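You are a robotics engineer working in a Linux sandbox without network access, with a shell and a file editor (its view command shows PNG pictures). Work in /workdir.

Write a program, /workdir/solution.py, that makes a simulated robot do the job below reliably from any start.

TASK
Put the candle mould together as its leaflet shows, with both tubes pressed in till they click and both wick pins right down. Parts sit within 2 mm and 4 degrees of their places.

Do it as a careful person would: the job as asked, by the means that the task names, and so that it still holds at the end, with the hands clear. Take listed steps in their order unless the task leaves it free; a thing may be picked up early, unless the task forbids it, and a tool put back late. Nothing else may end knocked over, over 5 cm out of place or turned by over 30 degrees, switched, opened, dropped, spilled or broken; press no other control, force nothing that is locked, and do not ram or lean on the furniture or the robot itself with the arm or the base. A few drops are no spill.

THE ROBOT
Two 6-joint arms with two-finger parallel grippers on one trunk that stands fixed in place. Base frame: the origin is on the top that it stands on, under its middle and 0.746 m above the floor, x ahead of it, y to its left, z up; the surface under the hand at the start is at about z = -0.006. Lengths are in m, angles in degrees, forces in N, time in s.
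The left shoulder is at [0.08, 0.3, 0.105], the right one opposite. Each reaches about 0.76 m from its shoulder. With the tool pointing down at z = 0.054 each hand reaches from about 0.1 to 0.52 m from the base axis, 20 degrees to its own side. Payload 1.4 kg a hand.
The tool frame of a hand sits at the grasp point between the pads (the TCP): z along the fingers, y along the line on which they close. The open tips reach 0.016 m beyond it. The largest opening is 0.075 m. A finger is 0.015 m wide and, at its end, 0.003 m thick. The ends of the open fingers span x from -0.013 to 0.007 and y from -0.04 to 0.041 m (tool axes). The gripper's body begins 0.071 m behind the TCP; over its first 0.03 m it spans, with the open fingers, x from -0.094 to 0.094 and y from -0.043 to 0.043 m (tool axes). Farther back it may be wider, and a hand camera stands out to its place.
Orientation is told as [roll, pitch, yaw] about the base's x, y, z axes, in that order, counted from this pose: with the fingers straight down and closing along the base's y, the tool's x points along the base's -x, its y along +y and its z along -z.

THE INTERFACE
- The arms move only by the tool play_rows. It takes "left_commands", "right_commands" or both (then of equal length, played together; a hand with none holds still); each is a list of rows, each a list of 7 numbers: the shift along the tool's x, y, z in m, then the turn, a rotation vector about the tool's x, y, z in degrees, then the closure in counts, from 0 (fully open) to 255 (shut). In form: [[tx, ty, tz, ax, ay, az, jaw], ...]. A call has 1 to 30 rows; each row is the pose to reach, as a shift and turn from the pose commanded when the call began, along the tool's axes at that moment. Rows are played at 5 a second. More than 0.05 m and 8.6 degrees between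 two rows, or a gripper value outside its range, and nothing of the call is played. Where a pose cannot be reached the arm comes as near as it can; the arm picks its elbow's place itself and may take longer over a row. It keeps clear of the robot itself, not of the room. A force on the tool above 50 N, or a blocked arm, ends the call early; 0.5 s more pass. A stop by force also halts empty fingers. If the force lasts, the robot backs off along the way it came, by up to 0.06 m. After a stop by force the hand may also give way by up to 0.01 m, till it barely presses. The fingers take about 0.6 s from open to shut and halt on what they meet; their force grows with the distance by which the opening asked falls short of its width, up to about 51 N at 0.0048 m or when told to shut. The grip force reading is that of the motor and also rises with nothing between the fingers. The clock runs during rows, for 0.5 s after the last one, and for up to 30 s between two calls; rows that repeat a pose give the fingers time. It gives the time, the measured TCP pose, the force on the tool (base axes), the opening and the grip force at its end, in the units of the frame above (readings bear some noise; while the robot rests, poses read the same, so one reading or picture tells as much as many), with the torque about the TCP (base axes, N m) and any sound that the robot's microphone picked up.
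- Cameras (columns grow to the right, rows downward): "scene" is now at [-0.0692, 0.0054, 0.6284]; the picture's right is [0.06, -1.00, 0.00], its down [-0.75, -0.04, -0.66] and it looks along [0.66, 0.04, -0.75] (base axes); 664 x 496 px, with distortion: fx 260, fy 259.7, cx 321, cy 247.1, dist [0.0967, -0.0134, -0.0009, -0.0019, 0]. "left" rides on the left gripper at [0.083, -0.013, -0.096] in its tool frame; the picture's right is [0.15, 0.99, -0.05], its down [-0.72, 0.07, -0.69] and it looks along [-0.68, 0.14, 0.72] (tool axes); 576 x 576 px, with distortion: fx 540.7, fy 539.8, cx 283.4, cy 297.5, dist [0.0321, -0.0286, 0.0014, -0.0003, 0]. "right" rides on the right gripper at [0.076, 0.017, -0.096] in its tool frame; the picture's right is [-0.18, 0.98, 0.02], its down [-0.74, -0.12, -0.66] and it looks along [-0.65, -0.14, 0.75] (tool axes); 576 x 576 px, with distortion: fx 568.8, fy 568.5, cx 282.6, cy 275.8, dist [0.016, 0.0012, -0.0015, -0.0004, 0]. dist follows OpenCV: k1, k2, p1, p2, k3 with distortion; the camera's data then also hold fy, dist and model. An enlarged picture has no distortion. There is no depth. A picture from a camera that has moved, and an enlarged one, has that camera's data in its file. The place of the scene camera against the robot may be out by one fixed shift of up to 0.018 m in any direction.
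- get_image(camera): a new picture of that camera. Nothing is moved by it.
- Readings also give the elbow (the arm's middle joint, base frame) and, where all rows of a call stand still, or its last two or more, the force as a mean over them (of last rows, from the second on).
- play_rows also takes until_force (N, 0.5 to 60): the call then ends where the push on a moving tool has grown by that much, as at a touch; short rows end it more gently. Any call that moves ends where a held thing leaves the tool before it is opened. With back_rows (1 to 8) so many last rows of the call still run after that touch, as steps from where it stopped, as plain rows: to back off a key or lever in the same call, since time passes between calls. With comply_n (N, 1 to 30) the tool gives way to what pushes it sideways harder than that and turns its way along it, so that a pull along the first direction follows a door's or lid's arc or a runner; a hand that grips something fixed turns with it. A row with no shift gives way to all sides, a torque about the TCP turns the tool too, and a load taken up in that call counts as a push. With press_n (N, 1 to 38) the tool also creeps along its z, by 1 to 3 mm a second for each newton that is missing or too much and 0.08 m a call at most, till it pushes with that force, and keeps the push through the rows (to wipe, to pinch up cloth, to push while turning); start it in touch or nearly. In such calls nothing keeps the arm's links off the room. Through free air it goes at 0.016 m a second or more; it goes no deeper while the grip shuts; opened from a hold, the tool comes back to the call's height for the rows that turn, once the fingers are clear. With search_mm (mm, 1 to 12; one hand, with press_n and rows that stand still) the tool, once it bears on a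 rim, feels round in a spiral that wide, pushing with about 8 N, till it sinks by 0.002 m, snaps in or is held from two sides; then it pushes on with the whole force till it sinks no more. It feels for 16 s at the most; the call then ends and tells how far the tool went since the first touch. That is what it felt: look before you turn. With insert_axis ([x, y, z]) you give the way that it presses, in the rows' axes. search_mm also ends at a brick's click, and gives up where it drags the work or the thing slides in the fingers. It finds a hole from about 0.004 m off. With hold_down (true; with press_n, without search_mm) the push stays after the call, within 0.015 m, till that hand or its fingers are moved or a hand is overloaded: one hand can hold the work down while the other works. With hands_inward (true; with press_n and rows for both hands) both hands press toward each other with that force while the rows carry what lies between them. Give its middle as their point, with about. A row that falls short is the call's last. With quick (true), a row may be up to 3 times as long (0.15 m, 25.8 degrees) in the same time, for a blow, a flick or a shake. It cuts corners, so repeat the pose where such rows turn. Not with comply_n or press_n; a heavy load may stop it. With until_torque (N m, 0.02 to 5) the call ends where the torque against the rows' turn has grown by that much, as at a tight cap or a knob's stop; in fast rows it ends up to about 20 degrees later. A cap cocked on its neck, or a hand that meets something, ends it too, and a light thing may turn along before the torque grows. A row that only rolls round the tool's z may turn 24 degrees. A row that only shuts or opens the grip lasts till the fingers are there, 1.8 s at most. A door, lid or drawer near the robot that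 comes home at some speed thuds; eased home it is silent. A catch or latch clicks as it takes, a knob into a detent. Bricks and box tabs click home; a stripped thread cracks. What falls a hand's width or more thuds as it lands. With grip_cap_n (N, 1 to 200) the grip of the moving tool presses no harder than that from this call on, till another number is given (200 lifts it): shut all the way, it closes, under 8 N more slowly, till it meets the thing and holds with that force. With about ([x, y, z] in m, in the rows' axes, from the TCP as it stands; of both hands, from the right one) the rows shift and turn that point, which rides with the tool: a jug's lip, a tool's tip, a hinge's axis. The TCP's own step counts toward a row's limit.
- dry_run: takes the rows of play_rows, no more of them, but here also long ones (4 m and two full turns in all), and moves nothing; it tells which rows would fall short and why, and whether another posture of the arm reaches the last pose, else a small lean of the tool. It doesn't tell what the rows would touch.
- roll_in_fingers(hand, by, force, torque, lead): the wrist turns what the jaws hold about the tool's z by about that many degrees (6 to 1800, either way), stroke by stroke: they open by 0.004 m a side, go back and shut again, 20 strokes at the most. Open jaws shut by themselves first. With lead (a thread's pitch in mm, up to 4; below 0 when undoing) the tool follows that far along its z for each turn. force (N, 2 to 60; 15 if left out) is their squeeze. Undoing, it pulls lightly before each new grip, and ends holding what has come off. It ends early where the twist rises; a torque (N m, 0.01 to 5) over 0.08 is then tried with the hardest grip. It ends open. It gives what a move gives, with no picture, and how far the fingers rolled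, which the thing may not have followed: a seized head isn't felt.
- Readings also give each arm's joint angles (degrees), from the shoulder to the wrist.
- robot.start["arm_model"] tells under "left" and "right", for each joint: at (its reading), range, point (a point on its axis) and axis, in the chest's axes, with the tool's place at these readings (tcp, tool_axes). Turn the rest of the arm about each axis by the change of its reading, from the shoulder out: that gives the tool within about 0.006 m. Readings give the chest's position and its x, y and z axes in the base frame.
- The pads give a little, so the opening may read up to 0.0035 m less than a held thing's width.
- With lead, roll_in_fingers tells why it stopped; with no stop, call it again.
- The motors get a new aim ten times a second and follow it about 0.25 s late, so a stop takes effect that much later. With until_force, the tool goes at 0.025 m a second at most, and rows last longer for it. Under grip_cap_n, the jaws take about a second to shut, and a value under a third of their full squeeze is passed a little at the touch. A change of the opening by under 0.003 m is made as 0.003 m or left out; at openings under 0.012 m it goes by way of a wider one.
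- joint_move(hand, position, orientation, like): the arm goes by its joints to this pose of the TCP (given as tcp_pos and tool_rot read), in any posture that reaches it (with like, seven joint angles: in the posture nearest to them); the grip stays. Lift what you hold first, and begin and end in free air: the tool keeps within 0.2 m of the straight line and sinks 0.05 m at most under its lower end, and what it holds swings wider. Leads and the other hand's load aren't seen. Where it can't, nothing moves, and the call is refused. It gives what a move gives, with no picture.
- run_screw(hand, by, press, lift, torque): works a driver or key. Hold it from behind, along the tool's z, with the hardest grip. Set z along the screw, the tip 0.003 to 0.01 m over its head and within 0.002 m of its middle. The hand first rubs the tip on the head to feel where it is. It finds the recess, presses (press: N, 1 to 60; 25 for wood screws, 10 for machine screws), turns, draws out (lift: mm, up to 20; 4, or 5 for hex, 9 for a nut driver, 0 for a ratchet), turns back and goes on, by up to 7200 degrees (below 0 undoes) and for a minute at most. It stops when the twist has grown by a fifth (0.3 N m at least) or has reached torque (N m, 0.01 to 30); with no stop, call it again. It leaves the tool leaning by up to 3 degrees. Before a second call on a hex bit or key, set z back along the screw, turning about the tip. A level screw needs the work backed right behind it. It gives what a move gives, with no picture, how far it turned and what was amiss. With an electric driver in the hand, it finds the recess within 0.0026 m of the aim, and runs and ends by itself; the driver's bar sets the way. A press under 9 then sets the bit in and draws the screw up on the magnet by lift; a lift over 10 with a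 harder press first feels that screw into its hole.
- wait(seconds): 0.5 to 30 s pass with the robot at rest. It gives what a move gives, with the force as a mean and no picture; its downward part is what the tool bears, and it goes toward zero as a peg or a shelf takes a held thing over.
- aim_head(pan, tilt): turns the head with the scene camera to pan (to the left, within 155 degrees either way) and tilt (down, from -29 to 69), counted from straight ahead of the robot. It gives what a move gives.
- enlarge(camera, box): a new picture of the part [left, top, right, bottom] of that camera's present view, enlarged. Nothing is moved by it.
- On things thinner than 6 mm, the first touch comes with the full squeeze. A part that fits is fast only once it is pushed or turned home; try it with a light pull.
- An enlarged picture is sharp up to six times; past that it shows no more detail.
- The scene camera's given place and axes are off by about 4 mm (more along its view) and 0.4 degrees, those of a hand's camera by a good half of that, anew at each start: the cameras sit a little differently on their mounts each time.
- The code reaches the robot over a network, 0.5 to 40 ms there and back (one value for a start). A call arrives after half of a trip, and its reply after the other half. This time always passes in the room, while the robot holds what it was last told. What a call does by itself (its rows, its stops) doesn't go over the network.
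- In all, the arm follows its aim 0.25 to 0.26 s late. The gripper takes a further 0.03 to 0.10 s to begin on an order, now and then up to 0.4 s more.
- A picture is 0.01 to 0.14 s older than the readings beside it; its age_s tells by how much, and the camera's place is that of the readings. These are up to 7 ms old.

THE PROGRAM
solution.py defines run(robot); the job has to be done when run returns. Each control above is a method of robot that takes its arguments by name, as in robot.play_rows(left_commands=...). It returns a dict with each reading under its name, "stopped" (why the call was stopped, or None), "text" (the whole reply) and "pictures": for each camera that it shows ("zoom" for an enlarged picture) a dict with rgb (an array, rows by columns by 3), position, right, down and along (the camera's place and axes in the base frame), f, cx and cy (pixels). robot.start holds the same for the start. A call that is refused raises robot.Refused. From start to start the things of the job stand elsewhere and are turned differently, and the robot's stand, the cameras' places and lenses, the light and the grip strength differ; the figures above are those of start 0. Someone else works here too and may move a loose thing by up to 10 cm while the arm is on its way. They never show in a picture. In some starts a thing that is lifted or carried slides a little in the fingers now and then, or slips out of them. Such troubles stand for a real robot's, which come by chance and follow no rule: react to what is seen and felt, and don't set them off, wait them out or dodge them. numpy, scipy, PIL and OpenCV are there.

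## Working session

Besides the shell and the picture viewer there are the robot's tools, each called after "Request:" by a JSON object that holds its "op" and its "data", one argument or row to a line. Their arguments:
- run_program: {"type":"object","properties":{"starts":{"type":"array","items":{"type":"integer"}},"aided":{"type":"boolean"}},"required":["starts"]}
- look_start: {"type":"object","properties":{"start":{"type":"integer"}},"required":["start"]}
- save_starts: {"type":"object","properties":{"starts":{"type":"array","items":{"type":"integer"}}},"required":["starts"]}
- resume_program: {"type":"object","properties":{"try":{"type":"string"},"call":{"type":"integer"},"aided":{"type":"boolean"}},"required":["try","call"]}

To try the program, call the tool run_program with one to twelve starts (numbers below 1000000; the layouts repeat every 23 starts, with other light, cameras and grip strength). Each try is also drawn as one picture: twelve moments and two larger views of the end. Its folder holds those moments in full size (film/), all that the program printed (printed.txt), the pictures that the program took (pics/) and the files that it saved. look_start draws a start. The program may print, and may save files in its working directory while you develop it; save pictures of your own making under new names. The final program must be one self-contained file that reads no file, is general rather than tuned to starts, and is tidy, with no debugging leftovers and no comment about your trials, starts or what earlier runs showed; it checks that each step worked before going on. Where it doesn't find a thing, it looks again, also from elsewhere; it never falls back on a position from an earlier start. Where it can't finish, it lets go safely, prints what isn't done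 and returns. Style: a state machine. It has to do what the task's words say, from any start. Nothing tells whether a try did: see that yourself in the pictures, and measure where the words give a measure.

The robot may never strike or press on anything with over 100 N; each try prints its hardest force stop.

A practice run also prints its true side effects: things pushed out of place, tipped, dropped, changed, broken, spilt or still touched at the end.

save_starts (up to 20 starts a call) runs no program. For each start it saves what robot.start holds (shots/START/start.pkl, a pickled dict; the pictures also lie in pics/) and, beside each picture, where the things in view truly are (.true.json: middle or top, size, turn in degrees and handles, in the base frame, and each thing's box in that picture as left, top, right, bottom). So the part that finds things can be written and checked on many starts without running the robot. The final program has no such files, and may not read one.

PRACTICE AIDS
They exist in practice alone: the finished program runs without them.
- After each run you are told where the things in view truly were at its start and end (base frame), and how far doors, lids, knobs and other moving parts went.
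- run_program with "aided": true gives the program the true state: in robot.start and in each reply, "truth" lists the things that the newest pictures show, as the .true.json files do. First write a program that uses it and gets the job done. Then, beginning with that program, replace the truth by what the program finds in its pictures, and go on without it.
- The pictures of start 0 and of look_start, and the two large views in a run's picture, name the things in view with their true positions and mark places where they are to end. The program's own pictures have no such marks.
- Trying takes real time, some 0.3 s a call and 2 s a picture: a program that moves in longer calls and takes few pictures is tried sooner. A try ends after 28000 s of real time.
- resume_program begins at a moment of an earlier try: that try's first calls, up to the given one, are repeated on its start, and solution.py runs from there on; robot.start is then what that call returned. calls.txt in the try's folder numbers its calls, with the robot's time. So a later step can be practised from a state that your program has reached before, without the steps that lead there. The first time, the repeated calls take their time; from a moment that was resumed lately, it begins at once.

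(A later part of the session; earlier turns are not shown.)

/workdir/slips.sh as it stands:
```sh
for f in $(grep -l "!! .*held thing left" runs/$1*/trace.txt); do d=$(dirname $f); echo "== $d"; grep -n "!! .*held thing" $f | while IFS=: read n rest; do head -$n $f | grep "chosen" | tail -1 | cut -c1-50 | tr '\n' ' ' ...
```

Request:
{"op": "run_program", "data": {
  "starts": [324,325,326,327,328,329,330,331,332,333,334,335]
}}

```text
start 324: the program ran to its end; ended at 657 s after 426 calls; force stops 0; side effects: none; picture: runs/034_start324/film.png
truly, at the start (base frame, m): candle mould foot middle [0.233, 0.084, 0.01], turned -103.0 degrees; copper pouring pan middle [0.431, 0.231, 0.008], turned -101.0 degrees; wooden wick bridge middle [0.298, -0.082, 0.006], turned -31.0 degrees; wick pin middle [0.377, 0.113, 0.065], turned -104.0 degrees; wick pin middle [0.367, 0.065, 0.065], turned -104.0 degrees; tin mould tube middle [0.246, 0.249, 0.039], turned -94.0 degrees; tin mould tube middle [0.294, 0.328, 0.039], turned -125.0 degrees; blue steel anchor middle [0.388, -0.289, 0.034], turned -95.0 degrees; escape wheel middle [0.396, -0.194, 0.036], turned -95.0 degrees; small wheel middle [0.298, -0.283, 0.036], turned -95.0 degrees; minute wheel middle [0.306, -0.184, 0.036], turned -95.0 degrees; peg board middle [0.289, -0.233, 0.012], turned -95.0 degrees; clockwork leaflet middle [0.535, -0.459, 0.133], turned -95.0 degrees; clock back plate middle [0.281, -0.437, 0.056], turned -93.0 degrees; wick pin block middle [0.373, 0.088, 0.017], turned -14.0 degrees; great wheel middle [0.2, -0.225, 0.036], turned -95.0 degrees
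truly, at the end (base frame, m): candle mould foot middle [0.233, 0.084, 0.01], turned -103.0 degrees; copper pouring pan middle [0.232, 0.085, 0.099], turned 76.0 degrees; wooden wick bridge middle [0.232, 0.085, 0.106], turned -104.0 degrees; wick pin middle [0.224, 0.05, 0.074], turned -69.0 degrees; wick pin middle [0.24, 0.119, 0.074], turned -100.0 degrees; tin mould tube middle [0.225, 0.05, 0.053], turned -157.0 degrees; tin mould tube middle [0.24, 0.119, 0.053], turned -141.0 degrees; clock back plate middle [0.281, -0.437, 0.056], turned -93.0 degrees; small wheel middle [0.298, -0.283, 0.036], turned -95.0 degrees; blue steel anchor middle [0.388, -0.289, 0.034], turned -95.0 degrees; clock dial middle [0.315, -0.624, 0.002], turned -48.0 degrees; clockwork leaflet middle [0.535, -0.459, 0.133], turned -95.0 degrees; great wheel middle [0.2, -0.225, 0.036], turned -95.0 degrees; peg board middle [0.289, -0.233, 0.012], turned -95.0 degrees; minute wheel middle [0.306, -0.184, 0.036], turned -95.0 degrees; escape wheel middle [0.396, -0.194, 0.036], turned -95.0 degrees
The candle mould is put together.

start 325: the program ran to its end; ended at 703 s after 463 calls; force stops 0; side effects: none; picture: runs/034_start325/film.png
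truly, at the start (base frame, m): candle mould foot middle [0.307, 0.062, 0.007], turned -86.0 degrees; copper pouring pan middle [0.438, 0.125, 0.006], turned -137.0 degrees; wooden wick bridge middle [0.251, -0.107, 0.004], turned -4.0 degrees; wick pin middle [0.439, -0.003, 0.058], turned -78.0 degrees; wick pin middle [0.445, -0.049, 0.058], turned -85.0 degrees; tin mould tube middle [0.198, 0.212, 0.034], turned -58.0 degrees; tin mould tube middle [0.314, 0.266, 0.034], turned -126.0 degrees; small wheel middle [0.368, -0.282, 0.03], turned -90.0 degrees; blue steel anchor middle [0.448, -0.28, 0.031], turned -90.0 degrees; peg board middle [0.356, -0.238, 0.009], turned -90.0 degrees; minute wheel middle [0.368, -0.194, 0.03], turned -90.0 degrees; escape wheel middle [0.449, -0.195, 0.03], turned -90.0 degrees; great wheel middle [0.276, -0.238, 0.03], turned -90.0 degrees; clock back plate middle [0.315, -0.45, 0.05], turned -85.0 degrees; clockwork leaflet middle [0.59, -0.477, 0.121], turned -93.0 degrees; wick pin block middle [0.443, -0.027, 0.014], turned 5.0 degrees
truly, at the end (base frame, m): candle mould foot middle [0.307, 0.063, 0.007], turned -86.0 degrees; copper pouring pan middle [0.307, 0.062, 0.09], turned 93.0 degrees; wooden wick bridge middle [0.307, 0.062, 0.097], turned -87.0 degrees; wick pin middle [0.309, 0.03, 0.067], turned -74.0 degrees; wick pin middle [0.305, 0.095, 0.067], turned -140.0 degrees; tin mould tube middle [0.309, 0.03, 0.047], turned -106.0 degrees; tin mould tube middle [0.305, 0.095, 0.047], turned 150.0 degrees; clock back plate middle [0.315, -0.45, 0.05], turned -85.0 degrees; small wheel middle [0.368, -0.282, 0.03], turned -90.0 degrees; great wheel middle [0.276, -0.238, 0.03], turned -90.0 degrees; peg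 board middle [0.356, -0.238, 0.009], turned -90.0 degrees; blue steel anchor middle [0.448, -0.28, 0.031], turned -90.0 degrees; minute wheel middle [0.368, -0.194, 0.03], turned -90.0 degrees; clock dial middle [0.391, -0.672, 0.001], turned -56.0 degrees; clockwork leaflet middle [0.59, -0.477, 0.121], turned -93.0 degrees; escape wheel middle [0.449, -0.195, 0.03], turned -90.0 degrees
Setback in grasp: the left hand doesn't see the tube
The candle mould is put together.

start 326: the program ran to its end; ended at 662 s after 429 calls; force stops 0; side effects: none; picture: runs/034_start326/film.png
truly, at the start (base frame, m): candle mould foot middle [0.339, 0.05, 0.01], turned -75.0 degrees; copper pouring pan middle [0.471, 0.198, 0.008], turned -92.0 degrees; wooden wick bridge middle [0.212, -0.085, 0.006], turned -12.0 degrees; wick pin middle [0.447, -0.014, 0.066], turned -103.0 degrees; wick pin middle [0.436, -0.066, 0.066], turned -103.0 degrees; tin mould tube middle [0.227, 0.136, 0.04], turned -125.0 degrees; tin mould tube middle [0.35, 0.306, 0.04], turned -83.0 degrees; blue steel anchor middle [0.39, -0.33, 0.032], turned -100.0 degrees; escape wheel middle [0.406, -0.244, 0.032], turned -100.0 degrees; small wheel middle [0.309, -0.317, 0.032], turned -100.0 degrees; minute wheel middle [0.324, -0.228, 0.032], turned -100.0 degrees; peg board middle [0.305, -0.271, 0.011], turned -100.0 degrees; great wheel middle [0.224, -0.257, 0.032], turned -100.0 degrees; clock back plate middle [0.305, -0.473, 0.052], turned -101.0 degrees; clockwork leaflet middle [0.53, -0.518, 0.124], turned -100.0 degrees; wick pin block middle [0.444, -0.038, 0.018], turned -13.0 degrees
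truly, at the end (base frame, m): candle mould foot middle [0.339, 0.05, 0.01], turned -75.0 degrees; copper pouring pan middle [0.339, 0.049, 0.102], turned -76.0 degrees; wooden wick bridge middle [0.339, 0.049, 0.109], turned -76.0 degrees; wick pin middle [0.33, 0.084, 0.076], turned -148.0 degrees; wick pin middle [0.348, 0.014, 0.076], turned -148.0 degrees; tin mould tube middle [0.348, 0.015, 0.054], turned -153.0 degrees; tin mould tube middle [0.33, 0.084, 0.054], turned -108.0 degrees; clock back plate middle [0.305, -0.473, 0.052], turned -101.0 degrees; small wheel middle [0.309, -0.317, 0.032], turned -100.0 degrees; blue steel anchor middle [0.39, -0.33, 0.032], turned -100.0 degrees; great wheel middle [0.224, -0.257, 0.032], turned -100.0 degrees; peg board middle [0.305, -0.271, 0.011], turned -100.0 degrees; minute wheel middle [0.324, -0.228, 0.032], turned -100.0 degrees; clock dial middle [0.303, -0.657, 0.002], turned -127.0 degrees; clockwork leaflet middle [0.53, -0.518, 0.124], turned -100.0 degrees; escape wheel middle [0.406, -0.244, 0.032], turned -100.0 degrees
The candle mould is put together.

start 327: the program ran to its end; ended at 692 s after 460 calls; force stops 0; side effects: none; picture: runs/034_start327/film.png
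truly, at the start (base frame, m): candle mould foot middle [0.27, 0.039, 0.012], turned -115.0 degrees; copper pouring pan middle [0.475, 0.189, 0.01], turned -83.0 degrees; wooden wick bridge middle [0.222, -0.083, 0.008], turned -10.0 degrees; wick pin middle [0.429, 0.037, 0.063], turned -77.0 degrees; wick pin middle [0.44, -0.006, 0.063], turned -77.0 degrees; tin mould tube middle [0.263, 0.172, 0.038], turned -51.0 degrees; tin mould tube middle [0.376, 0.195, 0.038], turned -116.0 degrees; blue steel anchor middle [0.411, -0.336, 0.034], turned -96.0 degrees; escape wheel middle [0.42, -0.251, 0.034], turned -96.0 degrees; small wheel middle [0.33, -0.329, 0.034], turned -96.0 degrees; minute wheel middle [0.339, -0.241, 0.034], turned -96.0 degrees; peg board middle [0.324, -0.284, 0.013], turned -96.0 degrees; great wheel middle [0.244, -0.276, 0.034], turned -96.0 degrees; clock back plate middle [0.26, -0.5, 0.059], turned -79.0 degrees; clockwork leaflet middle [0.565, -0.515, 0.13], turned -96.0 degrees; wick pin block middle [0.435, 0.016, 0.018], turned 13.0 degrees
truly, at the end (base frame, m): candle mould foot middle [0.27, 0.039, 0.012], turned -115.0 degrees; copper pouring pan middle [0.27, 0.039, 0.095], turned -115.0 degrees; wooden wick bridge middle [0.27, 0.039, 0.102], turned 65.0 degrees; wick pin middle [0.284, 0.069, 0.072], turned -29.0 degrees; wick pin middle [0.255, 0.009, 0.072], turned -43.0 degrees; tin mould tube middle [0.256, 0.009, 0.052], turned -117.0 degrees; tin mould tube middle [0.284, 0.069, 0.052], turned -140.0 degrees; clock back plate middle [0.26, -0.5, 0.059], turned -79.0 degrees; small wheel middle [0.33, -0.329, 0.034], turned -96.0 degrees; great wheel middle [0.244, -0.276, 0.034], turned -96.0 degrees;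 blue steel anchor middle [0.411, -0.336, 0.034], turned -96.0 degrees; peg board middle [0.324, -0.284, 0.013], turned -96.0 degrees; minute wheel middle [0.339, -0.241, 0.034], turned -96.0 degrees; clock dial middle [0.332, -0.658, 0.004], turned -107.0 degrees; escape wheel middle [0.42, -0.251, 0.034], turned -96.0 degrees; clockwork leaflet middle [0.565, -0.515, 0.13], turned -96.0 degrees
The candle mould is put together.

start 328: the program ran to its end; ended at 693 s after 454 calls; force stops 0; side effects: none; picture: runs/034_start328/film.png
truly, at the start (base frame, m): candle mould foot middle [0.258, 0.09, 0.012], turned -94.0 degrees; copper pouring pan middle [0.376, 0.187, 0.01], turned -101.0 degrees; wooden wick bridge middle [0.256, -0.073, 0.008], turned 17.0 degrees; wick pin middle [0.386, 0.043, 0.061], turned -75.0 degrees; wick pin middle [0.399, 0.002, 0.061], turned -75.0 degrees; tin mould tube middle [0.232, 0.198, 0.038], turned -92.0 degrees; tin mould tube middle [0.393, 0.31, 0.038], turned -62.0 degrees; blue steel anchor middle [0.393, -0.287, 0.035], turned -98.0 degrees; small wheel middle [0.313, -0.278, 0.035], turned -98.0 degrees; escape wheel middle [0.405, -0.202, 0.035], turned -98.0 degrees; minute wheel middle [0.325, -0.19, 0.035], turned -98.0 degrees; peg board middle [0.308, -0.232, 0.014], turned -98.0 degrees; great wheel middle [0.228, -0.222, 0.035], turned -98.0 degrees; clockwork leaflet middle [0.557, -0.441, 0.131], turned -92.0 degrees; clock back plate middle [0.288, -0.447, 0.057], turned -82.0 degrees; candle mould leaflet middle [0.568, 0.145, 0.131], turned -92.0 degrees
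truly, at the end (base frame, m): candle mould foot middle [0.258, 0.09, 0.012], turned -94.0 degrees; copper pouring pan middle [0.258, 0.09, 0.092], turned -94.0 degrees; wooden wick bridge middle [0.258, 0.09, 0.099], turned -94.0 degrees; wick pin middle [0.261, 0.122, 0.07], turned -123.0 degrees; wick pin middle [0.256, 0.058, 0.07], turned -122.0 degrees; tin mould tube middle [0.256, 0.059, 0.051], turned -159.0 degrees; tin mould tube middle [0.26, 0.122, 0.051], turned -78.0 degrees; clock back plate middle [0.288, -0.447, 0.057], turned -82.0 degrees; small wheel middle [0.313, -0.278, 0.035], turned -98.0 degrees; clock dial middle [0.334, -0.608, 0.005], turned -114.0 degrees; blue steel anchor middle [0.393, -0.287, 0.035], turned -98.0 degrees; great wheel middle [0.228, -0.222, 0.035], turned -98.0 degrees; peg board middle [0.308, -0.232, 0.014], turned -98.0 degrees; minute wheel middle [0.325, -0.19, 0.035], turned -98.0 degrees; clockwork leaflet middle [0.557, -0.441, 0.131], turned -92.0 degrees; escape wheel middle [0.405, -0.202, 0.035], turned -98.0 degrees
The candle mould is put together.

start 329: the program ran to its end; ended at 648 s after 412 calls; force stops 0; side effects: none; picture: runs/034_start329/film.png
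truly, at the start (base frame, m): candle mould foot middle [0.313, 0.09, 0.004], turned -47.0 degrees; copper pouring pan middle [0.461, 0.251, 0.002], turned -121.0 degrees; wooden wick bridge middle [0.258, -0.082, 0.0], turned -48.0 degrees; wick pin middle [0.435, 0.062, 0.055], turned -77.0 degrees; wick pin middle [0.448, 0.018, 0.055], turned -77.0 degrees; tin mould tube middle [0.428, 0.157, 0.03], turned -106.0 degrees; tin mould tube middle [0.231, 0.294, 0.03], turned -96.0 degrees; blue steel anchor middle [0.432, -0.294, 0.029], turned -92.0 degrees; small wheel middle [0.347, -0.293, 0.029], turned -92.0 degrees; escape wheel middle [0.437, -0.204, 0.029], turned -92.0 degrees; minute wheel middle [0.35, -0.199, 0.029], turned -92.0 degrees; peg board middle [0.336, -0.245, 0.006], turned -92.0 degrees; great wheel middle [0.251, -0.242, 0.029], turned -92.0 degrees; clock back plate middle [0.288, -0.444, 0.046], turned -95.0 degrees; clockwork leaflet middle [0.591, -0.453, 0.126], turned -91.0 degrees; wick pin block middle [0.44, 0.041, 0.011], turned 13.0 degrees
truly, at the end (base frame, m): candle mould foot middle [0.313, 0.09, 0.004], turned -47.0 degrees; copper pouring pan middle [0.313, 0.09, 0.087], turned 133.0 degrees; wooden wick bridge middle [0.313, 0.089, 0.093], turned -47.0 degrees; wick pin middle [0.336, 0.066, 0.064], turned -78.0 degrees; wick pin middle [0.291, 0.113, 0.063], turned -122.0 degrees; tin mould tube middle [0.336, 0.066, 0.044], turned -124.0 degrees; tin mould tube middle [0.291, 0.114, 0.044], turned -154.0 degrees; clock back plate middle [0.288, -0.444, 0.046], turned -95.0 degrees; small wheel middle [0.347, -0.293, 0.029], turned -92.0 degrees; great wheel middle [0.251, -0.242, 0.029], turned -92.0 degrees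; blue steel anchor middle [0.432, -0.294, 0.029], turned -92.0 degrees; clock dial middle [0.361, -0.641, -0.003], turned -44.0 degrees; peg board middle [0.336, -0.245, 0.006], turned -92.0 degrees; minute wheel middle [0.35, -0.199, 0.029], turned -92.0 degrees; clockwork leaflet middle [0.591, -0.453, 0.126], turned -91.0 degrees; escape wheel middle [0.437, -0.204, 0.029], turned -92.0 degrees
The candle mould is put together.

start 330: the program ran to its end; ended at 685 s after 440 calls; force stops 0; side effects: none; picture: runs/034_start330/film.png
truly, at the start (base frame, m): candle mould foot middle [0.26, 0.041, 0.013], turned -100.0 degrees; copper pouring pan middle [0.439, 0.19, 0.011], turned -86.0 degrees; wooden wick bridge middle [0.193, -0.071, 0.009], turned -43.0 degrees; wick pin middle [0.374, 0.029, 0.068], turned -81.0 degrees; wick pin middle [0.384, -0.021, 0.068], turned -81.0 degrees; tin mould tube middle [0.309, 0.198, 0.042], turned -109.0 degrees; tin mould tube middle [0.332, 0.264, 0.042], turned -126.0 degrees; escape wheel middle [0.376, -0.251, 0.035], turned -108.0 degrees; blue steel anchor middle [0.349, -0.334, 0.034], turned -108.0 degrees; minute wheel middle [0.297, -0.224, 0.035], turned -108.0 degrees; small wheel middle [0.27, -0.311, 0.035], turned -108.0 degrees; peg board middle [0.272, -0.264, 0.014], turned -108.0 degrees; great wheel middle [0.194, -0.239, 0.035], turned -108.0 degrees; clockwork leaflet middle [0.48, -0.533, 0.126], turned -102.0 degrees; clock back plate middle [0.232, -0.478, 0.062], turned -110.0 degrees; wick pin block middle [0.38, 0.003, 0.02], turned 9.0 degrees
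truly, at the end (base frame, m): candle mould foot middle [0.26, 0.041, 0.013], turned -100.0 degrees; copper pouring pan middle [0.26, 0.041, 0.103], turned -99.0 degrees; wooden wick bridge middle [0.26, 0.041, 0.111], turned -100.0 degrees; wick pin middle [0.254, 0.006, 0.078], turned -15.0 degrees; wick pin middle [0.266, 0.076, 0.078], turned -45.0 degrees; tin mould tube middle [0.254, 0.006, 0.056], turned -145.0 degrees; tin mould tube middle [0.266, 0.076, 0.056], turned 166.0 degrees; clock back plate middle [0.232, -0.478, 0.062], turned -110.0 degrees; small wheel middle [0.27, -0.311, 0.035], turned -108.0 degrees; blue steel anchor middle [0.349, -0.334, 0.034], turned -108.0 degrees; clockwork leaflet middle [0.48, -0.533, 0.126], turned -102.0 degrees; peg board middle [0.272, -0.264, 0.014], turned -108.0 degrees; great wheel middle [0.194, -0.239, 0.035], turned -108.0 degrees; minute wheel middle [0.297, -0.224, 0.035], turned -108.0 degrees; escape wheel middle [0.376, -0.251, 0.035], turned -108.0 degrees; clock dial middle [0.224, -0.688, 0.004], turned -107.0 degrees
Setback in press: the pin isn't seen at the mould
The candle mould is put together.

start 331: the program ran to its end; ended at 736 s after 503 calls; force stops 0; side effects: none; picture: runs/034_start331/film.png
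truly, at the start (base frame, m): candle mould foot middle [0.275, 0.089, 0.008], turned -67.0 degrees; copper pouring pan middle [0.398, 0.187, 0.006], turned -95.0 degrees; wooden wick bridge middle [0.259, -0.041, 0.004], turned 2.0 degrees; wick pin middle [0.441, -0.001, 0.062], turned -82.0 degrees; wick pin middle [0.438, -0.074, 0.062], turned -75.0 degrees; tin mould tube middle [0.263, 0.274, 0.036], turned -109.0 degrees; tin mould tube middle [0.328, 0.362, 0.036], turned -65.0 degrees; small wheel middle [0.381, -0.255, 0.033], turned -88.0 degrees; blue steel anchor middle [0.471, -0.249, 0.03], turned -88.0 degrees; peg board middle [0.367, -0.206, 0.01], turned -88.0 degrees; minute wheel middle [0.377, -0.156, 0.033], turned -88.0 degrees; clock back plate middle [0.375, -0.423, 0.052], turned -79.0 degrees; escape wheel middle [0.468, -0.155, 0.033], turned -88.0 degrees; great wheel middle [0.277, -0.209, 0.033], turned -88.0 degrees; candle mould leaflet middle [0.592, 0.156, 0.12], turned -88.0 degrees; clockwork leaflet middle [0.637, -0.402, 0.12], turned -88.0 degrees
truly, at the end (base frame, m): candle mould foot middle [0.275, 0.089, 0.008], turned -67.0 degrees; copper pouring pan middle [0.275, 0.089, 0.096], turned -67.0 degrees; wooden wick bridge middle [0.276, 0.089, 0.103], turned -67.0 degrees; wick pin middle [0.261, 0.121, 0.072], turned -143.0 degrees; wick pin middle [0.289, 0.057, 0.072], turned -113.0 degrees; tin mould tube middle [0.261, 0.121, 0.051], turned 176.0 degrees; tin mould tube middle [0.288, 0.057, 0.051], turned -90.0 degrees; clock back plate middle [0.375, -0.423, 0.052], turned -79.0 degrees; small wheel middle [0.381, -0.255, 0.033], turned -88.0 degrees; great wheel middle [0.277, -0.209, 0.033], turned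 -88.0 degrees; clock dial middle [0.424, -0.602, 0.0], turned -61.0 degrees; peg board middle [0.367, -0.206, 0.01], turned -88.0 degrees; blue steel anchor middle [0.471, -0.249, 0.03], turned -88.0 degrees; minute wheel middle [0.377, -0.156, 0.033], turned -88.0 degrees; clock front plate middle [0.41, -0.745, 0.016], turned -88.0 degrees; plate rest middle [0.41, -0.745, 0.001], turned -88.0 degrees
The candle mould is put together.

start 332: the program ran to its end; ended at 668 s after 443 calls; force stops 0; side effects: none; picture: runs/034_start332/film.png
truly, at the start (base frame, m): candle mould foot middle [0.25, 0.136, 0.007], turned -87.0 degrees; copper pouring pan middle [0.419, 0.243, 0.005], turned -75.0 degrees; wooden wick bridge middle [0.3, -0.054, 0.002], turned 2.0 degrees; wick pin middle [0.426, 0.12, 0.063], turned -103.0 degrees; wick pin middle [0.414, 0.068, 0.063], turned -103.0 degrees; tin mould tube middle [0.227, 0.267, 0.036], turned -91.0 degrees; tin mould tube middle [0.305, 0.297, 0.036], turned -56.0 degrees; blue steel anchor middle [0.389, -0.295, 0.029], turned -96.0 degrees; escape wheel middle [0.398, -0.2, 0.032], turned -96.0 degrees; small wheel middle [0.298, -0.288, 0.032], turned -96.0 degrees; minute wheel middle [0.308, -0.189, 0.032], turned -96.0 degrees; peg board middle [0.29, -0.237, 0.009], turned -96.0 degrees; clockwork leaflet middle [0.532, -0.468, 0.131], turned -96.0 degrees; wick pin block middle [0.42, 0.096, 0.014], turned -13.0 degrees; great wheel middle [0.2, -0.228, 0.032], turned -96.0 degrees; clock back plate middle [0.237, -0.438, 0.048], turned -93.0 degrees
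truly, at the end (base frame, m): candle mould foot middle [0.25, 0.137, 0.007], turned -87.0 degrees; copper pouring pan middle [0.25, 0.137, 0.098], turned -87.0 degrees; wooden wick bridge middle [0.25, 0.137, 0.105], turned -87.0 degrees; wick pin middle [0.247, 0.173, 0.073], turned -156.0 degrees; wick pin middle [0.251, 0.101, 0.073], turned -145.0 degrees; tin mould tube middle [0.252, 0.101, 0.051], turned -143.0 degrees; tin mould tube middle [0.247, 0.173, 0.051], turned -64.0 degrees; clock back plate middle [0.237, -0.438, 0.048], turned -93.0 degrees; small wheel middle [0.298, -0.288, 0.032], turned -96.0 degrees; blue steel anchor middle [0.389, -0.295, 0.029], turned -96.0 degrees; clock dial middle [0.297, -0.634, -0.001], turned -88.0 degrees; clockwork leaflet middle [0.532, -0.468, 0.131], turned -96.0 degrees; great wheel middle [0.2, -0.228, 0.032], turned -96.0 degrees; peg board middle [0.29, -0.237, 0.009], turned -96.0 degrees; minute wheel middle [0.308, -0.189, 0.032], turned -96.0 degrees; escape wheel middle [0.398, -0.2, 0.032], turned -96.0 degrees
The candle mould is put together.

start 333: the program ran to its end; ended at 687 s after 454 calls; force stops 0; side effects: none; picture: runs/034_start333/film.png
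truly, at the start (base frame, m): candle mould foot middle [0.296, 0.094, 0.012], turned -99.0 degrees; copper pouring pan middle [0.423, 0.154, 0.01], turned -84.0 degrees; wooden wick bridge middle [0.243, -0.059, 0.008], turned -19.0 degrees; wick pin middle [0.444, -0.014, 0.069], turned -102.0 degrees; wick pin middle [0.435, -0.063, 0.069], turned -102.0 degrees; tin mould tube middle [0.281, 0.229, 0.042], turned -81.0 degrees; tin mould tube middle [0.346, 0.249, 0.042], turned -68.0 degrees; blue steel anchor middle [0.393, -0.321, 0.035], turned -99.0 degrees; escape wheel middle [0.407, -0.237, 0.033], turned -99.0 degrees; small wheel middle [0.314, -0.31, 0.033], turned -99.0 degrees; minute wheel middle [0.328, -0.223, 0.033], turned -99.0 degrees; peg board middle [0.309, -0.265, 0.013], turned -99.0 degrees; great wheel middle [0.23, -0.252, 0.033], turned -99.0 degrees; clock back plate middle [0.297, -0.476, 0.055], turned -89.0 degrees; clockwork leaflet middle [0.537, -0.509, 0.129], turned -99.0 degrees; wick pin block middle [0.44, -0.039, 0.02], turned -13.0 degrees
truly, at the end (base frame, m): candle mould foot middle [0.296, 0.094, 0.012], turned -100.0 degrees; copper pouring pan middle [0.297, 0.094, 0.104], turned -99.0 degrees; wooden wick bridge middle [0.296, 0.094, 0.112], turned -99.0 degrees; wick pin middle [0.29, 0.058, 0.079], turned -159.0 degrees; wick pin middle [0.302, 0.13, 0.079], turned -84.0 degrees; tin mould tube middle [0.29, 0.058, 0.057], turned -134.0 degrees; tin mould tube middle [0.302, 0.13, 0.057], turned -89.0 degrees; clock back plate middle [0.297, -0.476, 0.055], turned -89.0 degrees; small wheel middle [0.314, -0.31, 0.033], turned -99.0 degrees; blue steel anchor middle [0.393, -0.321, 0.035], turned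 -99.0 degrees; great wheel middle [0.23, -0.252, 0.033], turned -99.0 degrees; peg board middle [0.309, -0.265, 0.013], turned -99.0 degrees; minute wheel middle [0.328, -0.223, 0.033], turned -99.0 degrees; clockwork leaflet middle [0.537, -0.509, 0.129], turned -99.0 degrees; escape wheel middle [0.407, -0.237, 0.033], turned -99.0 degrees; clock dial middle [0.318, -0.689, 0.004], turned -106.0 degrees
The candle mould is put together.

start 334: the program ran to its end; ended at 676 s after 432 calls; force stops 0; side effects: none; picture: runs/034_start334/film.png
truly, at the start (base frame, m): candle mould foot middle [0.308, 0.014, 0.005], turned -100.0 degrees; copper pouring pan middle [0.431, 0.185, 0.003], turned -98.0 degrees; wooden wick bridge middle [0.229, -0.089, 0.001], turned -36.0 degrees; wick pin middle [0.422, 0.014, 0.057], turned -70.0 degrees; wick pin middle [0.439, -0.031, 0.057], turned -70.0 degrees; tin mould tube middle [0.217, 0.108, 0.032], turned -99.0 degrees; tin mould tube middle [0.332, 0.149, 0.032], turned -143.0 degrees; escape wheel middle [0.371, -0.285, 0.03], turned -103.0 degrees; blue steel anchor middle [0.349, -0.373, 0.029], turned -103.0 degrees; minute wheel middle [0.287, -0.263, 0.03], turned -103.0 degrees; small wheel middle [0.265, -0.355, 0.03], turned -103.0 degrees; peg board middle [0.264, -0.306, 0.008], turned -103.0 degrees; great wheel middle [0.181, -0.286, 0.03], turned -103.0 degrees; clockwork leaflet middle [0.473, -0.565, 0.129], turned -103.0 degrees; candle mould leaflet middle [0.594, -0.058, 0.129], turned -102.0 degrees; clock back plate middle [0.215, -0.516, 0.052], turned -112.0 degrees
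truly, at the end (base frame, m): candle mould foot middle [0.308, 0.014, 0.005], turned -100.0 degrees; copper pouring pan middle [0.308, 0.014, 0.089], turned -99.0 degrees; wooden wick bridge middle [0.308, 0.014, 0.096], turned -99.0 degrees; wick pin middle [0.302, -0.018, 0.066], turned -7.0 degrees; wick pin middle [0.313, 0.046, 0.066], turned -54.0 degrees; tin mould tube middle [0.313, 0.047, 0.046], turned -105.0 degrees; tin mould tube middle [0.302, -0.018, 0.046], turned -166.0 degrees; small wheel middle [0.265, -0.355, 0.03], turned -103.0 degrees; clock back plate middle [0.215, -0.516, 0.052], turned -112.0 degrees; blue steel anchor middle [0.349, -0.373, 0.029], turned -103.0 degrees; peg board middle [0.264, -0.306, 0.008], turned -103.0 degrees; great wheel middle [0.181, -0.286, 0.03], turned -103.0 degrees; minute wheel middle [0.287, -0.263, 0.03], turned -103.0 degrees; clockwork leaflet middle [0.473, -0.565, 0.129], turned -103.0 degrees; escape wheel middle [0.371, -0.285, 0.03], turned -103.0 degrees; clock dial middle [0.242, -0.721, -0.002], turned -106.0 degrees
The candle mould is put together.

start 335: the program ran to its end; ended at 661 s after 406 calls; force stops 0; side effects: none; picture: runs/034_start335/film.png
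truly, at the start (base frame, m): candle mould foot middle [0.236, 0.112, 0.011], turned -94.0 degrees; copper pouring pan middle [0.398, 0.259, 0.009], turned -82.0 degrees; wooden wick bridge middle [0.17, -0.068, 0.007], turned -38.0 degrees; wick pin middle [0.344, 0.105, 0.065], turned -85.0 degrees; wick pin middle [0.348, 0.055, 0.065], turned -85.0 degrees; tin mould tube middle [0.308, 0.231, 0.039], turned -81.0 degrees; tin mould tube middle [0.224, 0.233, 0.039], turned -98.0 degrees; blue steel anchor middle [0.393, -0.286, 0.036], turned -93.0 degrees; small wheel middle [0.307, -0.283, 0.035], turned -93.0 degrees; escape wheel middle [0.399, -0.196, 0.035], turned -93.0 degrees; minute wheel middle [0.313, -0.189, 0.035], turned -93.0 degrees; peg board middle [0.298, -0.235, 0.013], turned -93.0 degrees; clockwork leaflet middle [0.544, -0.455, 0.127], turned -94.0 degrees; great wheel middle [0.212, -0.23, 0.035], turned -93.0 degrees; clock back plate middle [0.287, -0.45, 0.053], turned -94.0 degrees; candle mould leaflet middle [0.569, 0.129, 0.127], turned -92.0 degrees
truly, at the end (base frame, m): candle mould foot middle [0.236, 0.112, 0.011], turned -94.0 degrees; copper pouring pan middle [0.236, 0.111, 0.098], turned -94.0 degrees; wooden wick bridge middle [0.236, 0.112, 0.106], turned -94.0 degrees; wick pin middle [0.234, 0.077, 0.074], turned -166.0 degrees; wick pin middle [0.238, 0.146, 0.074], turned -150.0 degrees; tin mould tube middle [0.239, 0.146, 0.053], turned -83.0 degrees; tin mould tube middle [0.234, 0.077, 0.053], turned -144.0 degrees; clock back plate middle [0.287, -0.45, 0.053], turned -94.0 degrees; small wheel middle [0.307, -0.283, 0.035], turned -93.0 degrees; blue steel anchor middle [0.393, -0.286, 0.036],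 turned -93.0 degrees; clock dial middle [0.307, -0.64, 0.003], turned -48.0 degrees; great wheel middle [0.212, -0.23, 0.035], turned -93.0 degrees; clockwork leaflet middle [0.544, -0.455, 0.127], turned -94.0 degrees; peg board middle [0.298, -0.235, 0.013], turned -93.0 degrees; minute wheel middle [0.313, -0.189, 0.035], turned -93.0 degrees; escape wheel middle [0.399, -0.196, 0.035], turned -93.0 degrees
The candle mould is put together.
```

```bash
cd /workdir; bash slips.sh 034 | cut -c1-150; python3 inhand.py 34; grep -h "FINAL" runs/034*/trace.txt | cut -c11-200; grep -n -B12 -A25 "SETBACK" runs/034_start330/trace.txt | cut -c1-170
```

```text
034_start328 ['pin align x-1.8 z2.9 turn-1']
034_start330 ['pan align x0.4 z3.7 turn-1']
034_start333 ['pan align x-0.0 z3.9 turn-2']
FINAL [tube 0.23 0.30 0.10] [tube 0.20 0.13 0.03] [pan 0.71 0.26 1.04] [bridge 0.84 0.73 1.08] [pin 0.78 -0.54 0.71] [pin 0.19 -0.50 0.45]
FINAL [tube 0.27 0.35 0.11] [tube 0.13 0.02 0.25] [pan 1.06 0.28 0.80] [bridge 0.97 0.71 0.62] [pin 0.72 -0.40 0.26] [pin 0.25 -0.59 0.51]
FINAL [tube 0.17 0.15 0.14] [tube 0.06 0.10 0.15] [pan 0.95 0.25 0.78] [bridge 0.92 0.99 0.73] [pin 0.18 -0.80 0.59] [pin 0.73 -0.52 0.72]
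FINAL [tube 0.25 0.12 0.21] [tube 0.08 0.04 0.09] [pan 0.12 -0.08 0.09] [bridge 0.59 0.26 0.34] [pin 0.16 0.33 1.25] [pin 0.39 -0.06 0.18]
FINAL [tube 0.15 0.30 0.13] [tube 0.19 0.10 0.09] [pan 0.40 0.28 0.17] [bridge 0.60 0.72 0.16] [pin 0.74 -0.50 0.47] [pin 0.37 -0.68 0.62]
FINAL [tube 0.03 0.45 0.07] [tube 0.32 0.12 0.26] [pan 0.30 0.33 0.21] [bridge 0.54 0.67 0.65] [pin 0.29 -0.53 0.32] [pin 0.08 -0.51 0.14]
FINAL [tube 0.20 -0.06 0.04] [tube 0.31 -0.07 0.01] [pan 0.40 -0.19 0.27] [bridge 0.37 0.26 0.47] [pin 0.27 -0.77 0.96] [pin 0.69 -0.39 0.50]
FINAL [tube 0.26 -0.12 0.19] [tube 0.06 0.08 0.34] [pan 1.19 0.19 0.46] [bridge 1.86 0.63 0.60] [pin 0.47 0.14 1.06] [pin 1.42 -0.51 2.64]
FINAL [tube 0.24 0.28 0.19] [tube 0.20 0.08 0.19] [pan 0.94 0.28 0.34] [bridge 0.62 0.82 0.44] [pin 0.98 -0.11 0.68] [pin 0.65 0.18 0.15]
FINAL [tube 0.19 0.29 0.11] [tube 0.18 -0.18 0.24] [pan 1.01 0.02 0.91] [bridge 1.01 0.41 0.93] [pin 0.56 -0.17 0.35] [pin 0.07 -0.61 0.06]
FINAL [tube 0.38 -0.07 0.11] [tube 0.26 0.01 0.12] [pan 1.05 -0.23 0.84] [bridge 1.26 0.23 0.70] [pin 0.76 -0.43 1.08] [pin 0.51 -0.29 0.92]
FINAL [tube 0.12 0.01 0.19] [tube 0.20 -0.09 0.12] [pan 0.38 -0.03 0.08] [bridge 0.18 0.43 0.08] [pin 0.25 -0.48 0.70] [pin 0.66 -0.51 0.24]
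469- 328  814    slide 4.91 [1.2 1.4 4.5] 0.63 11.28 0.15
470- 329  817    slide 4.45 [0.8 0.3 4.9] 1.33 5.39 0.16
471- 329  817 == press
472- 330  820    push 6 [0.  0.  4.5] [-0.33 -0.21 -1.12] [-0.16 -0.02  0.09] 14.50
473- 331  822    push 10 [ 0.2  1.1 10.8] [-0.23 -0.61 -1.62] [-0.27 -0.09  0.04] 14.50
474- 331  822       expect 0.73 0.00 0.29
475- 333  826       register right 0.73 495 [-1.12  0.76  1.97  0.26  0.15 -0.08]
476- 334  828       register left 0.77 832 [ 0.82  1.03  1.37 -0.02  0.09  0.02]
477- 334  829 track pin 0.42 [0.24 0.46 0.4 ] [5 38 55] <105>
478- 336  834       register right 0.73 495 [-1.1   0.74  1.91  0.3   0.12 -0.05]
479- 337  836       register left 0.77 832 [0.71 0.98 1.46 0.01 0.05 0.05]
480- 337  836 track pin 0.40 [0.12 0.53 0.32] [5 40 48] <106>
481: 337  836 SETBACK the pin isn't seen at the mould
482- 337  836 == recover
483- 339  843 == release
484- 342  845 == inspect
485- 342  845       expect 1.60 1.60 0.25
486- 344  848       register right 0.78 505 [ 0.07  0.45  0.47 -0.56 -0.14 -0.16]
487- 345  849       register left 0.78 850 [0.65 0.84 1.42 0.04 0.01 0.08]
488- 345  850 track pin 0.71 [0.   0.76 0.68] [0 72 77] <107>
489- 345  850    misfit pin [-0.21 -0.33] -0.34 [ 0.16 -0.06 -0.  ] F [-0.5 -0.4  0. ]
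490- 345  850 RESULT pin 0.39 -0.34 0.17
491- 345  850 == survey
492- 345  850 travel left 1 -0.05 [52.24 123.76] [-39.19 -15.81  85.47  82.75  91.2   -0.74]
493- 347  853       arrived [-0.45  0.29  0.12 -0.04 -0.21 -0.26] [ 0.29 -0.09 -0.4   0.05  0.43  0.56] [0. 0. 0. 0. 0. 0.]
494- 347  854 travel right 1 -0.04 [29.51 123.22] [-39.9  -15.97  85.29  82.16  90.14  -1.31]
495- 348  856       arrived [ 0.26 -0.29  0.22 -0.02  0.16  0.23] [-0.3  -0.21 -0.46  0.24  0.06  0.07] [0.11 0.   0.   0.   0.   0.  ]
496- 349  858 confirm foot 0.84 [249.48  46.66   0.12] 0.15 [0.84] [0.85 0.71 0.72 0.88 0.89 0.65] [256 59 60 416 305 77] <108>
497- 350  859 confirm block 0.80 [369.29   9.49  -0.04] 0.01 [0.8  0.81] [0.8] [166] <109>
498- 351  860 confirm pin 0.84 [371.81 -16.37   6.38] 2.12 [0.84 0.84] [0.84] [156] <110>
499- 351  860 == choose
500- 351  875 chosen pin right 5.03 38.00 [34.00 0 14.50] [ -4.65  -2.68 125.  ]
501- 351  875 == approach
502- 352  877 travel right 1 -0.05 [125.05 15.54] [43.05 12.25 84.76 48.87 98.95  8.26]
503- 353  880       arrived [-0.02  0.31 -0.11  0.1   0.01  0.08] [ 0.17  0.19  0.07 -0.32  0.2   0.21] [0. 0. 0. 0. 0. 0.]
504- 353  880 == grasp
505- 354  881 sight 0.80 0 [1.51 0.22] <111>
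506- 356  883 sight 0.82 0 [1.63 0.50] <112>
```

```bash
cd /workdir && grep -n "chosen bridge" runs/034_start331/trace.txt; awk '/chosen bridge/{p=1} p' runs/034_start331/trace.txt | grep -E "==|misfit|urge|push|slide|RESULT|chosen|track|FINAL" | cut -c1-150 | tail -120
```

```text
305: 203  465 chosen bridge left 4.43 8.00 [0 0 96.50] [-0.4   0.   19.74]
 326  829 track pin 0.64 [0.5  0.64 0.67] [18 76 79] <110>
 326  829    misfit pin [ 0.83 -0.52] 26.29 [ 0.7   0.19 -0.  ] F [-0.7 -1.  20.1]
 327  833    slide 20.00 [-1.1 -1.2 19.4] 1.20 20.53 0.46
 328  836    slide 20.00 [-0.6  0.3 19.7] 0.90 13.60 0.27
 329  838    slide 20.00 [-0.1 -0.2 20.7] 0.84 7.59 0.18
 330  841    slide 20.00 [ 0.1 -1.  20.1] 0.59 0.36 0.33
 333  848 track pin 0.48 [0.   0.41 0.57] [0 37 31] <111>
 333  848    misfit pin [-0.27  1.05] -0.29 [ 0.29  0.05 -0.  ] F [ 0.1 -1.  20.1]
 333  848 == press
 334  852    push 6 [-1.9  1.3  9.5] [ 1.31 -2.58  5.97] [-1.06 -0.79 -0.09] 14.20
 335  855    push 10 [-0.7  0.3 12.4] [ 1.46 -2.13  4.02] [-0.58 -0.42 -0.03] 14.20
 338  865 track pin 0.56 [0.22 0.58 0.57] [3 41 50] <112>
 338  867    misfit pin [ 0.14 -0.05] 0.32 [-0.58 -0.33  0.  ] F [-0.7  0.3 12.4]
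 339  870    push 14 [-0.4  0.1 14.1] [ 0.39 -0.67  2.21] [-0.23 -0.24 -0.12] 14.20
 342  878 track pin 0.56 [0.   0.6  0.54] [1 43 49] <113>
 342  879    misfit pin [-0.17  0.25] 0.61 [-0.19 -0.04  0.  ] F [-0.4  0.1 14.1]
 343  883    push 18 [-0.4  0.9 19.3] [0.32 0.54 1.49] [-0.1  -0.26  0.04] 14.20
 346  889 track pin 0.55 [0.14 0.59 0.55] [3 43 49] <114>
 346  889    misfit pin [-0.37  0.42] 0.25 [-0.02  0.02 -0.  ] F [-0.4  0.9 19.3]
 346  889 == centre
 351  905 track pin 0.44 [0.17 0.31 0.68] [6 55 37] <115>
 351  906    misfit pin [ 0.89 -2.62] 2.18 [-1.64 -0.44  0.  ] F [-0.3  0.3 -0.3]
 352  909    urge [-0.31  0.7   0.  ] [-0.06 -0.03  0.05 -0.02  0.02  0.04]
 355  915 track pin 0.59 [0.26 0.55 0.68] [5 41 37] <116>
 355  915    misfit pin [0.02 0.15] 0.29 [-1.62 -0.42  0.  ] F [ 0.6 -0.4  0.4]
 358  923 == release
 363  931 == inspect
 366  935 track pin 0.76 [0.   0.73 0.82] [2 72 72] <117>
 366  936    misfit pin [-0.02  0.51] -0.08 [-1.49 -0.54  0.  ] F [ 0.6  0.1 -0.4]
 366  936 RESULT pin 0.51 -0.08 1.58
 366  936 == survey
 373  948 == choose
 373  953 chosen pin left 4.72 32.00 [-34.00 0 14.50] [ -3.85   2.23 122.28]
 373  953 == approach
 376  959 == grasp
 384  965 == lift
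 387  969 == carry
 390  983 == align
 393  986 track pin 0.81 [0.84 0.78] [143 193] <126>
 393  987    misfit pin [ 0.32 -1.79] 119.86 [ 0.27 -0.52  0.  ] F [ 0.4 -1.2  1.1]
 398  993 track pin 0.79 [0.83 0.76] [141 189] <127>
 398  993    misfit pin [0.72 0.97] 105.27 [-0.03 -0.1  -0.  ] F [ 0.7 -0.4  0.4]
 404  999 track pin 0.76 [0.82 0.72] [142 188] <128>
 404 1000    misfit pin [-0.23  0.32] 105.21 [ 0.16 -0.23  0.  ] F [-0.1  0.1 -0.8]
 404 1000 == enter
 408 1008 track pin 0.78 [0.81 0.75] [140 187] <129>
 408 1008    misfit pin [-0.39 -0.08] 98.14 [ 0.03 -0.24 -0.  ] F [0.1 0.1 2.3]
 408 1008 == slide
 409 1013    slide 4 [-1.   0.2  6.4] 0.75 97.79 0.79
 410 1016    slide 5.99 [-1.6  0.7 10.9] 1.12 97.00 0.84
 411 1019    slide 7.86 [-0.7  0.5 13. ] 0.96 95.96 0.69
 414 1025 track pin 0.77 [0.8  0.76] [139 185] <130>
 414 1025    misfit pin [-0.16 -0.2 ] 96.78 [-0.76 -0.5  -0.  ] F [-0.7  0.5 13. ]
 415 1030    slide 9.64 [-1.4  1.6 12.5] 0.51 95.57 0.64
 416 1034    slide 11.38 [-0.5  0.6 15.3] 0.40 94.67 0.86
 417 1037    slide 13.21 [-1.5  0.3 17.6] 0.70 93.69 0.67
 418 1041    slide 15.02 [-0.9  0.1 18.1] 1.02 91.91 0.50
 421 1047 track pin 0.79 [0.8  0.78] [128 181] <131>
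 421 1047    misfit pin [-0.15 -0.16] 93.82 [-0.78 -0.36 -0.  ] F [-0.9  0.1 18.1]
 422 1052    slide 16.58 [-0.7  0.5 17.4] 0.47 88.50 0.20
 423 1056    slide 17.09 [ 0.1  0.7 19.3] 0.76 86.02 0.57
 424 1059    slide 18.44 [-1.   0.6 18.8] 1.01 78.75 0.17
 425 1062    slide 18.36 [ 0.4 -0.3 18.4] 0.91 74.08 0.18
 428 1067 track pin 0.80 [0.77 0.82] [98 158] <132>
 428 1067    misfit pin [ 1.4 -0.3] 75.19 [-0.28 -0.65 -0.  ] F [ 0.4 -0.3 18.4]
 429 1071    slide 19.06 [-0.5  1.  18.5] 1.97 65.96 0.30
 430 1074    slide 18.39 [ 0.7  0.2 19.2] 1.14 61.09 0.22
 431 1077    slide 19.03 [ 0.5 -0.3 19.4] 1.38 54.45 0.33
 432 1080    slide 19.14 [ 1.1 -0.7 18.9] 0.86 47.15 0.32
 435 1085 track pin 0.76 [0.67 0.76 0.81] [59 111 118] <133>
 435 1085    misfit pin [ 1.37 -0.57] 47.40 [-0.26 -0.53 -0.  ] F [ 1.1 -0.7 18.9]
 436 1089    slide 19.05 [ 0.5 -0.2 19.5] 1.56 39.18 0.13
 437 1091    slide 18.69 [-0.6  0.7 19. ] 1.43 34.31 0.59
 438 1094    slide 19.33 [-0.3 -0.6 19.4] 1.20 25.55 0.19
 439 1097    slide 18.80 [-1.1 -0.3 17.9] 1.74 18.19 0.24
 442 1101 track pin 0.69 [0.37 0.71 0.76] [19 76 79] <134>
 442 1101    misfit pin [ 1.15 -0.43] 19.74 [-0.1  -0.35  0.  ] F [-1.1 -0.3 17.9]
 443 1105    slide 18.69 [-0.5  0.1 19.9] 1.18 13.26 0.19
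 444 1108    slide 18.84 [ 0.   0.6 19.3] 0.90 6.20 0.23
 444 1108 == press
 445 1110    push 6 [-0.1  0.2 11. ] [ 1.54 -2.79 10.05] [-1.35 -0.72 -0.08] 13.80
 446 1113    push 10 [-1.5  0.9 14.2] [ 1.42 -2.2   9.29] [-1.33 -1.01 -0.04] 13.80
 449 1118 track pin 0.65 [0.44 0.61 0.71] [11 43 65] <135>
 449 1118    misfit pin [ 1.31 -0.54] 5.79 [-1.42 -1.09 -0.  ] F [-1.5  0.9 14.2]
 450 1123    push 14 [-1.1  1.  17.4] [ 1.05 -1.44  6.96] [-0.91 -0.72  0.02] 13.80
 453 1128 track pin 0.61 [0.22 0.6  0.66] [5 46 63] <136>
 453 1129    misfit pin [ 1.27 -0.26] 5.49 [-1.04 -0.81 -0.  ] F [-1.1  1.  17.4]
 454 1133    push 18 [-1.   0.1 19.8] [ 1.05 -0.31  0.67] [-0.12 -0.06  0.  ] 13.80
 457 1137 track pin 0.60 [0.23 0.61 0.64] [6 42 55] <137>
 457 1138    misfit pin [ 0.97 -0.04] -0.09 [-0.31 -0.16 -0.  ] F [-1.   0.1 19.8]
 457 1138 == centre
 462 1148 track pin 0.63 [0.5  0.62 0.66] [16 39 58] <138>
 462 1148    misfit pin [ 1.2  -0.45] -0.10 [-1.98 -0.41  0.  ] F [ 0.   0.7 -1.3]
 463 1151    urge [-0.42  0.16  0.  ] [-0.01 -0.01  0.01  0.   -0.01 -0.01]
 466 1156 track pin 0.65 [0.56 0.63 0.69] [16 40 58] <139>
 466 1156    misfit pin [ 1.16 -0.52] -0.14 [-2.08 -0.44  0.  ] F [0.4 0.2 0.9]
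 467 1160    urge [-0.83  0.34  0.  ] [-0.07 -0.   -0.    0.06 -0.12 -0.07]
 470 1165 track pin 0.63 [0.52 0.59 0.67] [15 37 58] <140>
 470 1165    misfit pin [ 1.27 -0.44] -0.14 [-2.22 -0.29  0.  ] F [-0.3 -1.4  0.4]
 471 1171    urge [-1.27  0.49  0.  ] [-0.05 -0.02  0.04  0.06 -0.15 -0.15]
 474 1176 track pin 0.62 [0.5  0.61 0.67] [16 39 59] <141>
 474 1176    misfit pin [ 1.19 -0.36] -0.06 [-2.31 -0.32  0.  ] F [ 0.3 -0.5  0.5]
 475 1181    urge [-1.69  0.62  0.  ] [-0.01  0.03 -0.04  0.19 -0.14 -0.23]
 478 1186 track pin 0.66 [0.53 0.63 0.72] [15 39 51] <142>
 478 1187    misfit pin [ 1.18 -0.36] -0.12 [-2.33 -0.27  0.  ] F [ 0.6 -1.  -0.1]
 479 1192    urge [-2.1   0.75  0.  ] [ 0.07  0.02 -0.03  0.19 -0.15 -0.24]
 482 1197 track pin 0.64 [0.48 0.59 0.72] [12 36 51] <143>
 482 1197    misfit pin [ 1.17 -0.35] -0.12 [-2.43 -0.26  0.  ] F [ 1.7 -0.5  1.2]
 483 1202    urge [-2.51  0.87  0.  ] [ 0.11  0.05 -0.06  0.28 -0.09 -0.22]
 486 1208 track pin 0.64 [0.46 0.59 0.71] [11 36 51] <144>
 486 1208    misfit pin [ 1.14 -0.32] -0.13 [-2.44 -0.22  0.  ] F [ 0.7 -0.5 -1.7]
 487 1213    urge [-2.91  0.98  0.  ] [ 0.04  0.05 -0.07  0.31 -0.17 -0.21]
 490 1221 == release
 495 1230 == inspect
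 498 1234 track pin 0.74 [0.61 0.72 0.79] [19 65 63] <145>
 498 1234    misfit pin [ 1.35 -0.4 ] -0.51 [-2.63 -0.27  0.  ] F [-0.3  0.2 -0.9]
 498 1234 RESULT pin 1.41 -0.51 2.64
 498 1234 == survey
 503 1241 == finish
 503 1241 FINAL [tube 0.26 -0.12 0.19] [tube 0.06 0.08 0.34] [pan 1.19 0.19 0.46] [bridge 1.86 0.63 0.60] [pin 0.47 0.14 1.06] [pin 1.42 -0.51 2.64]
```

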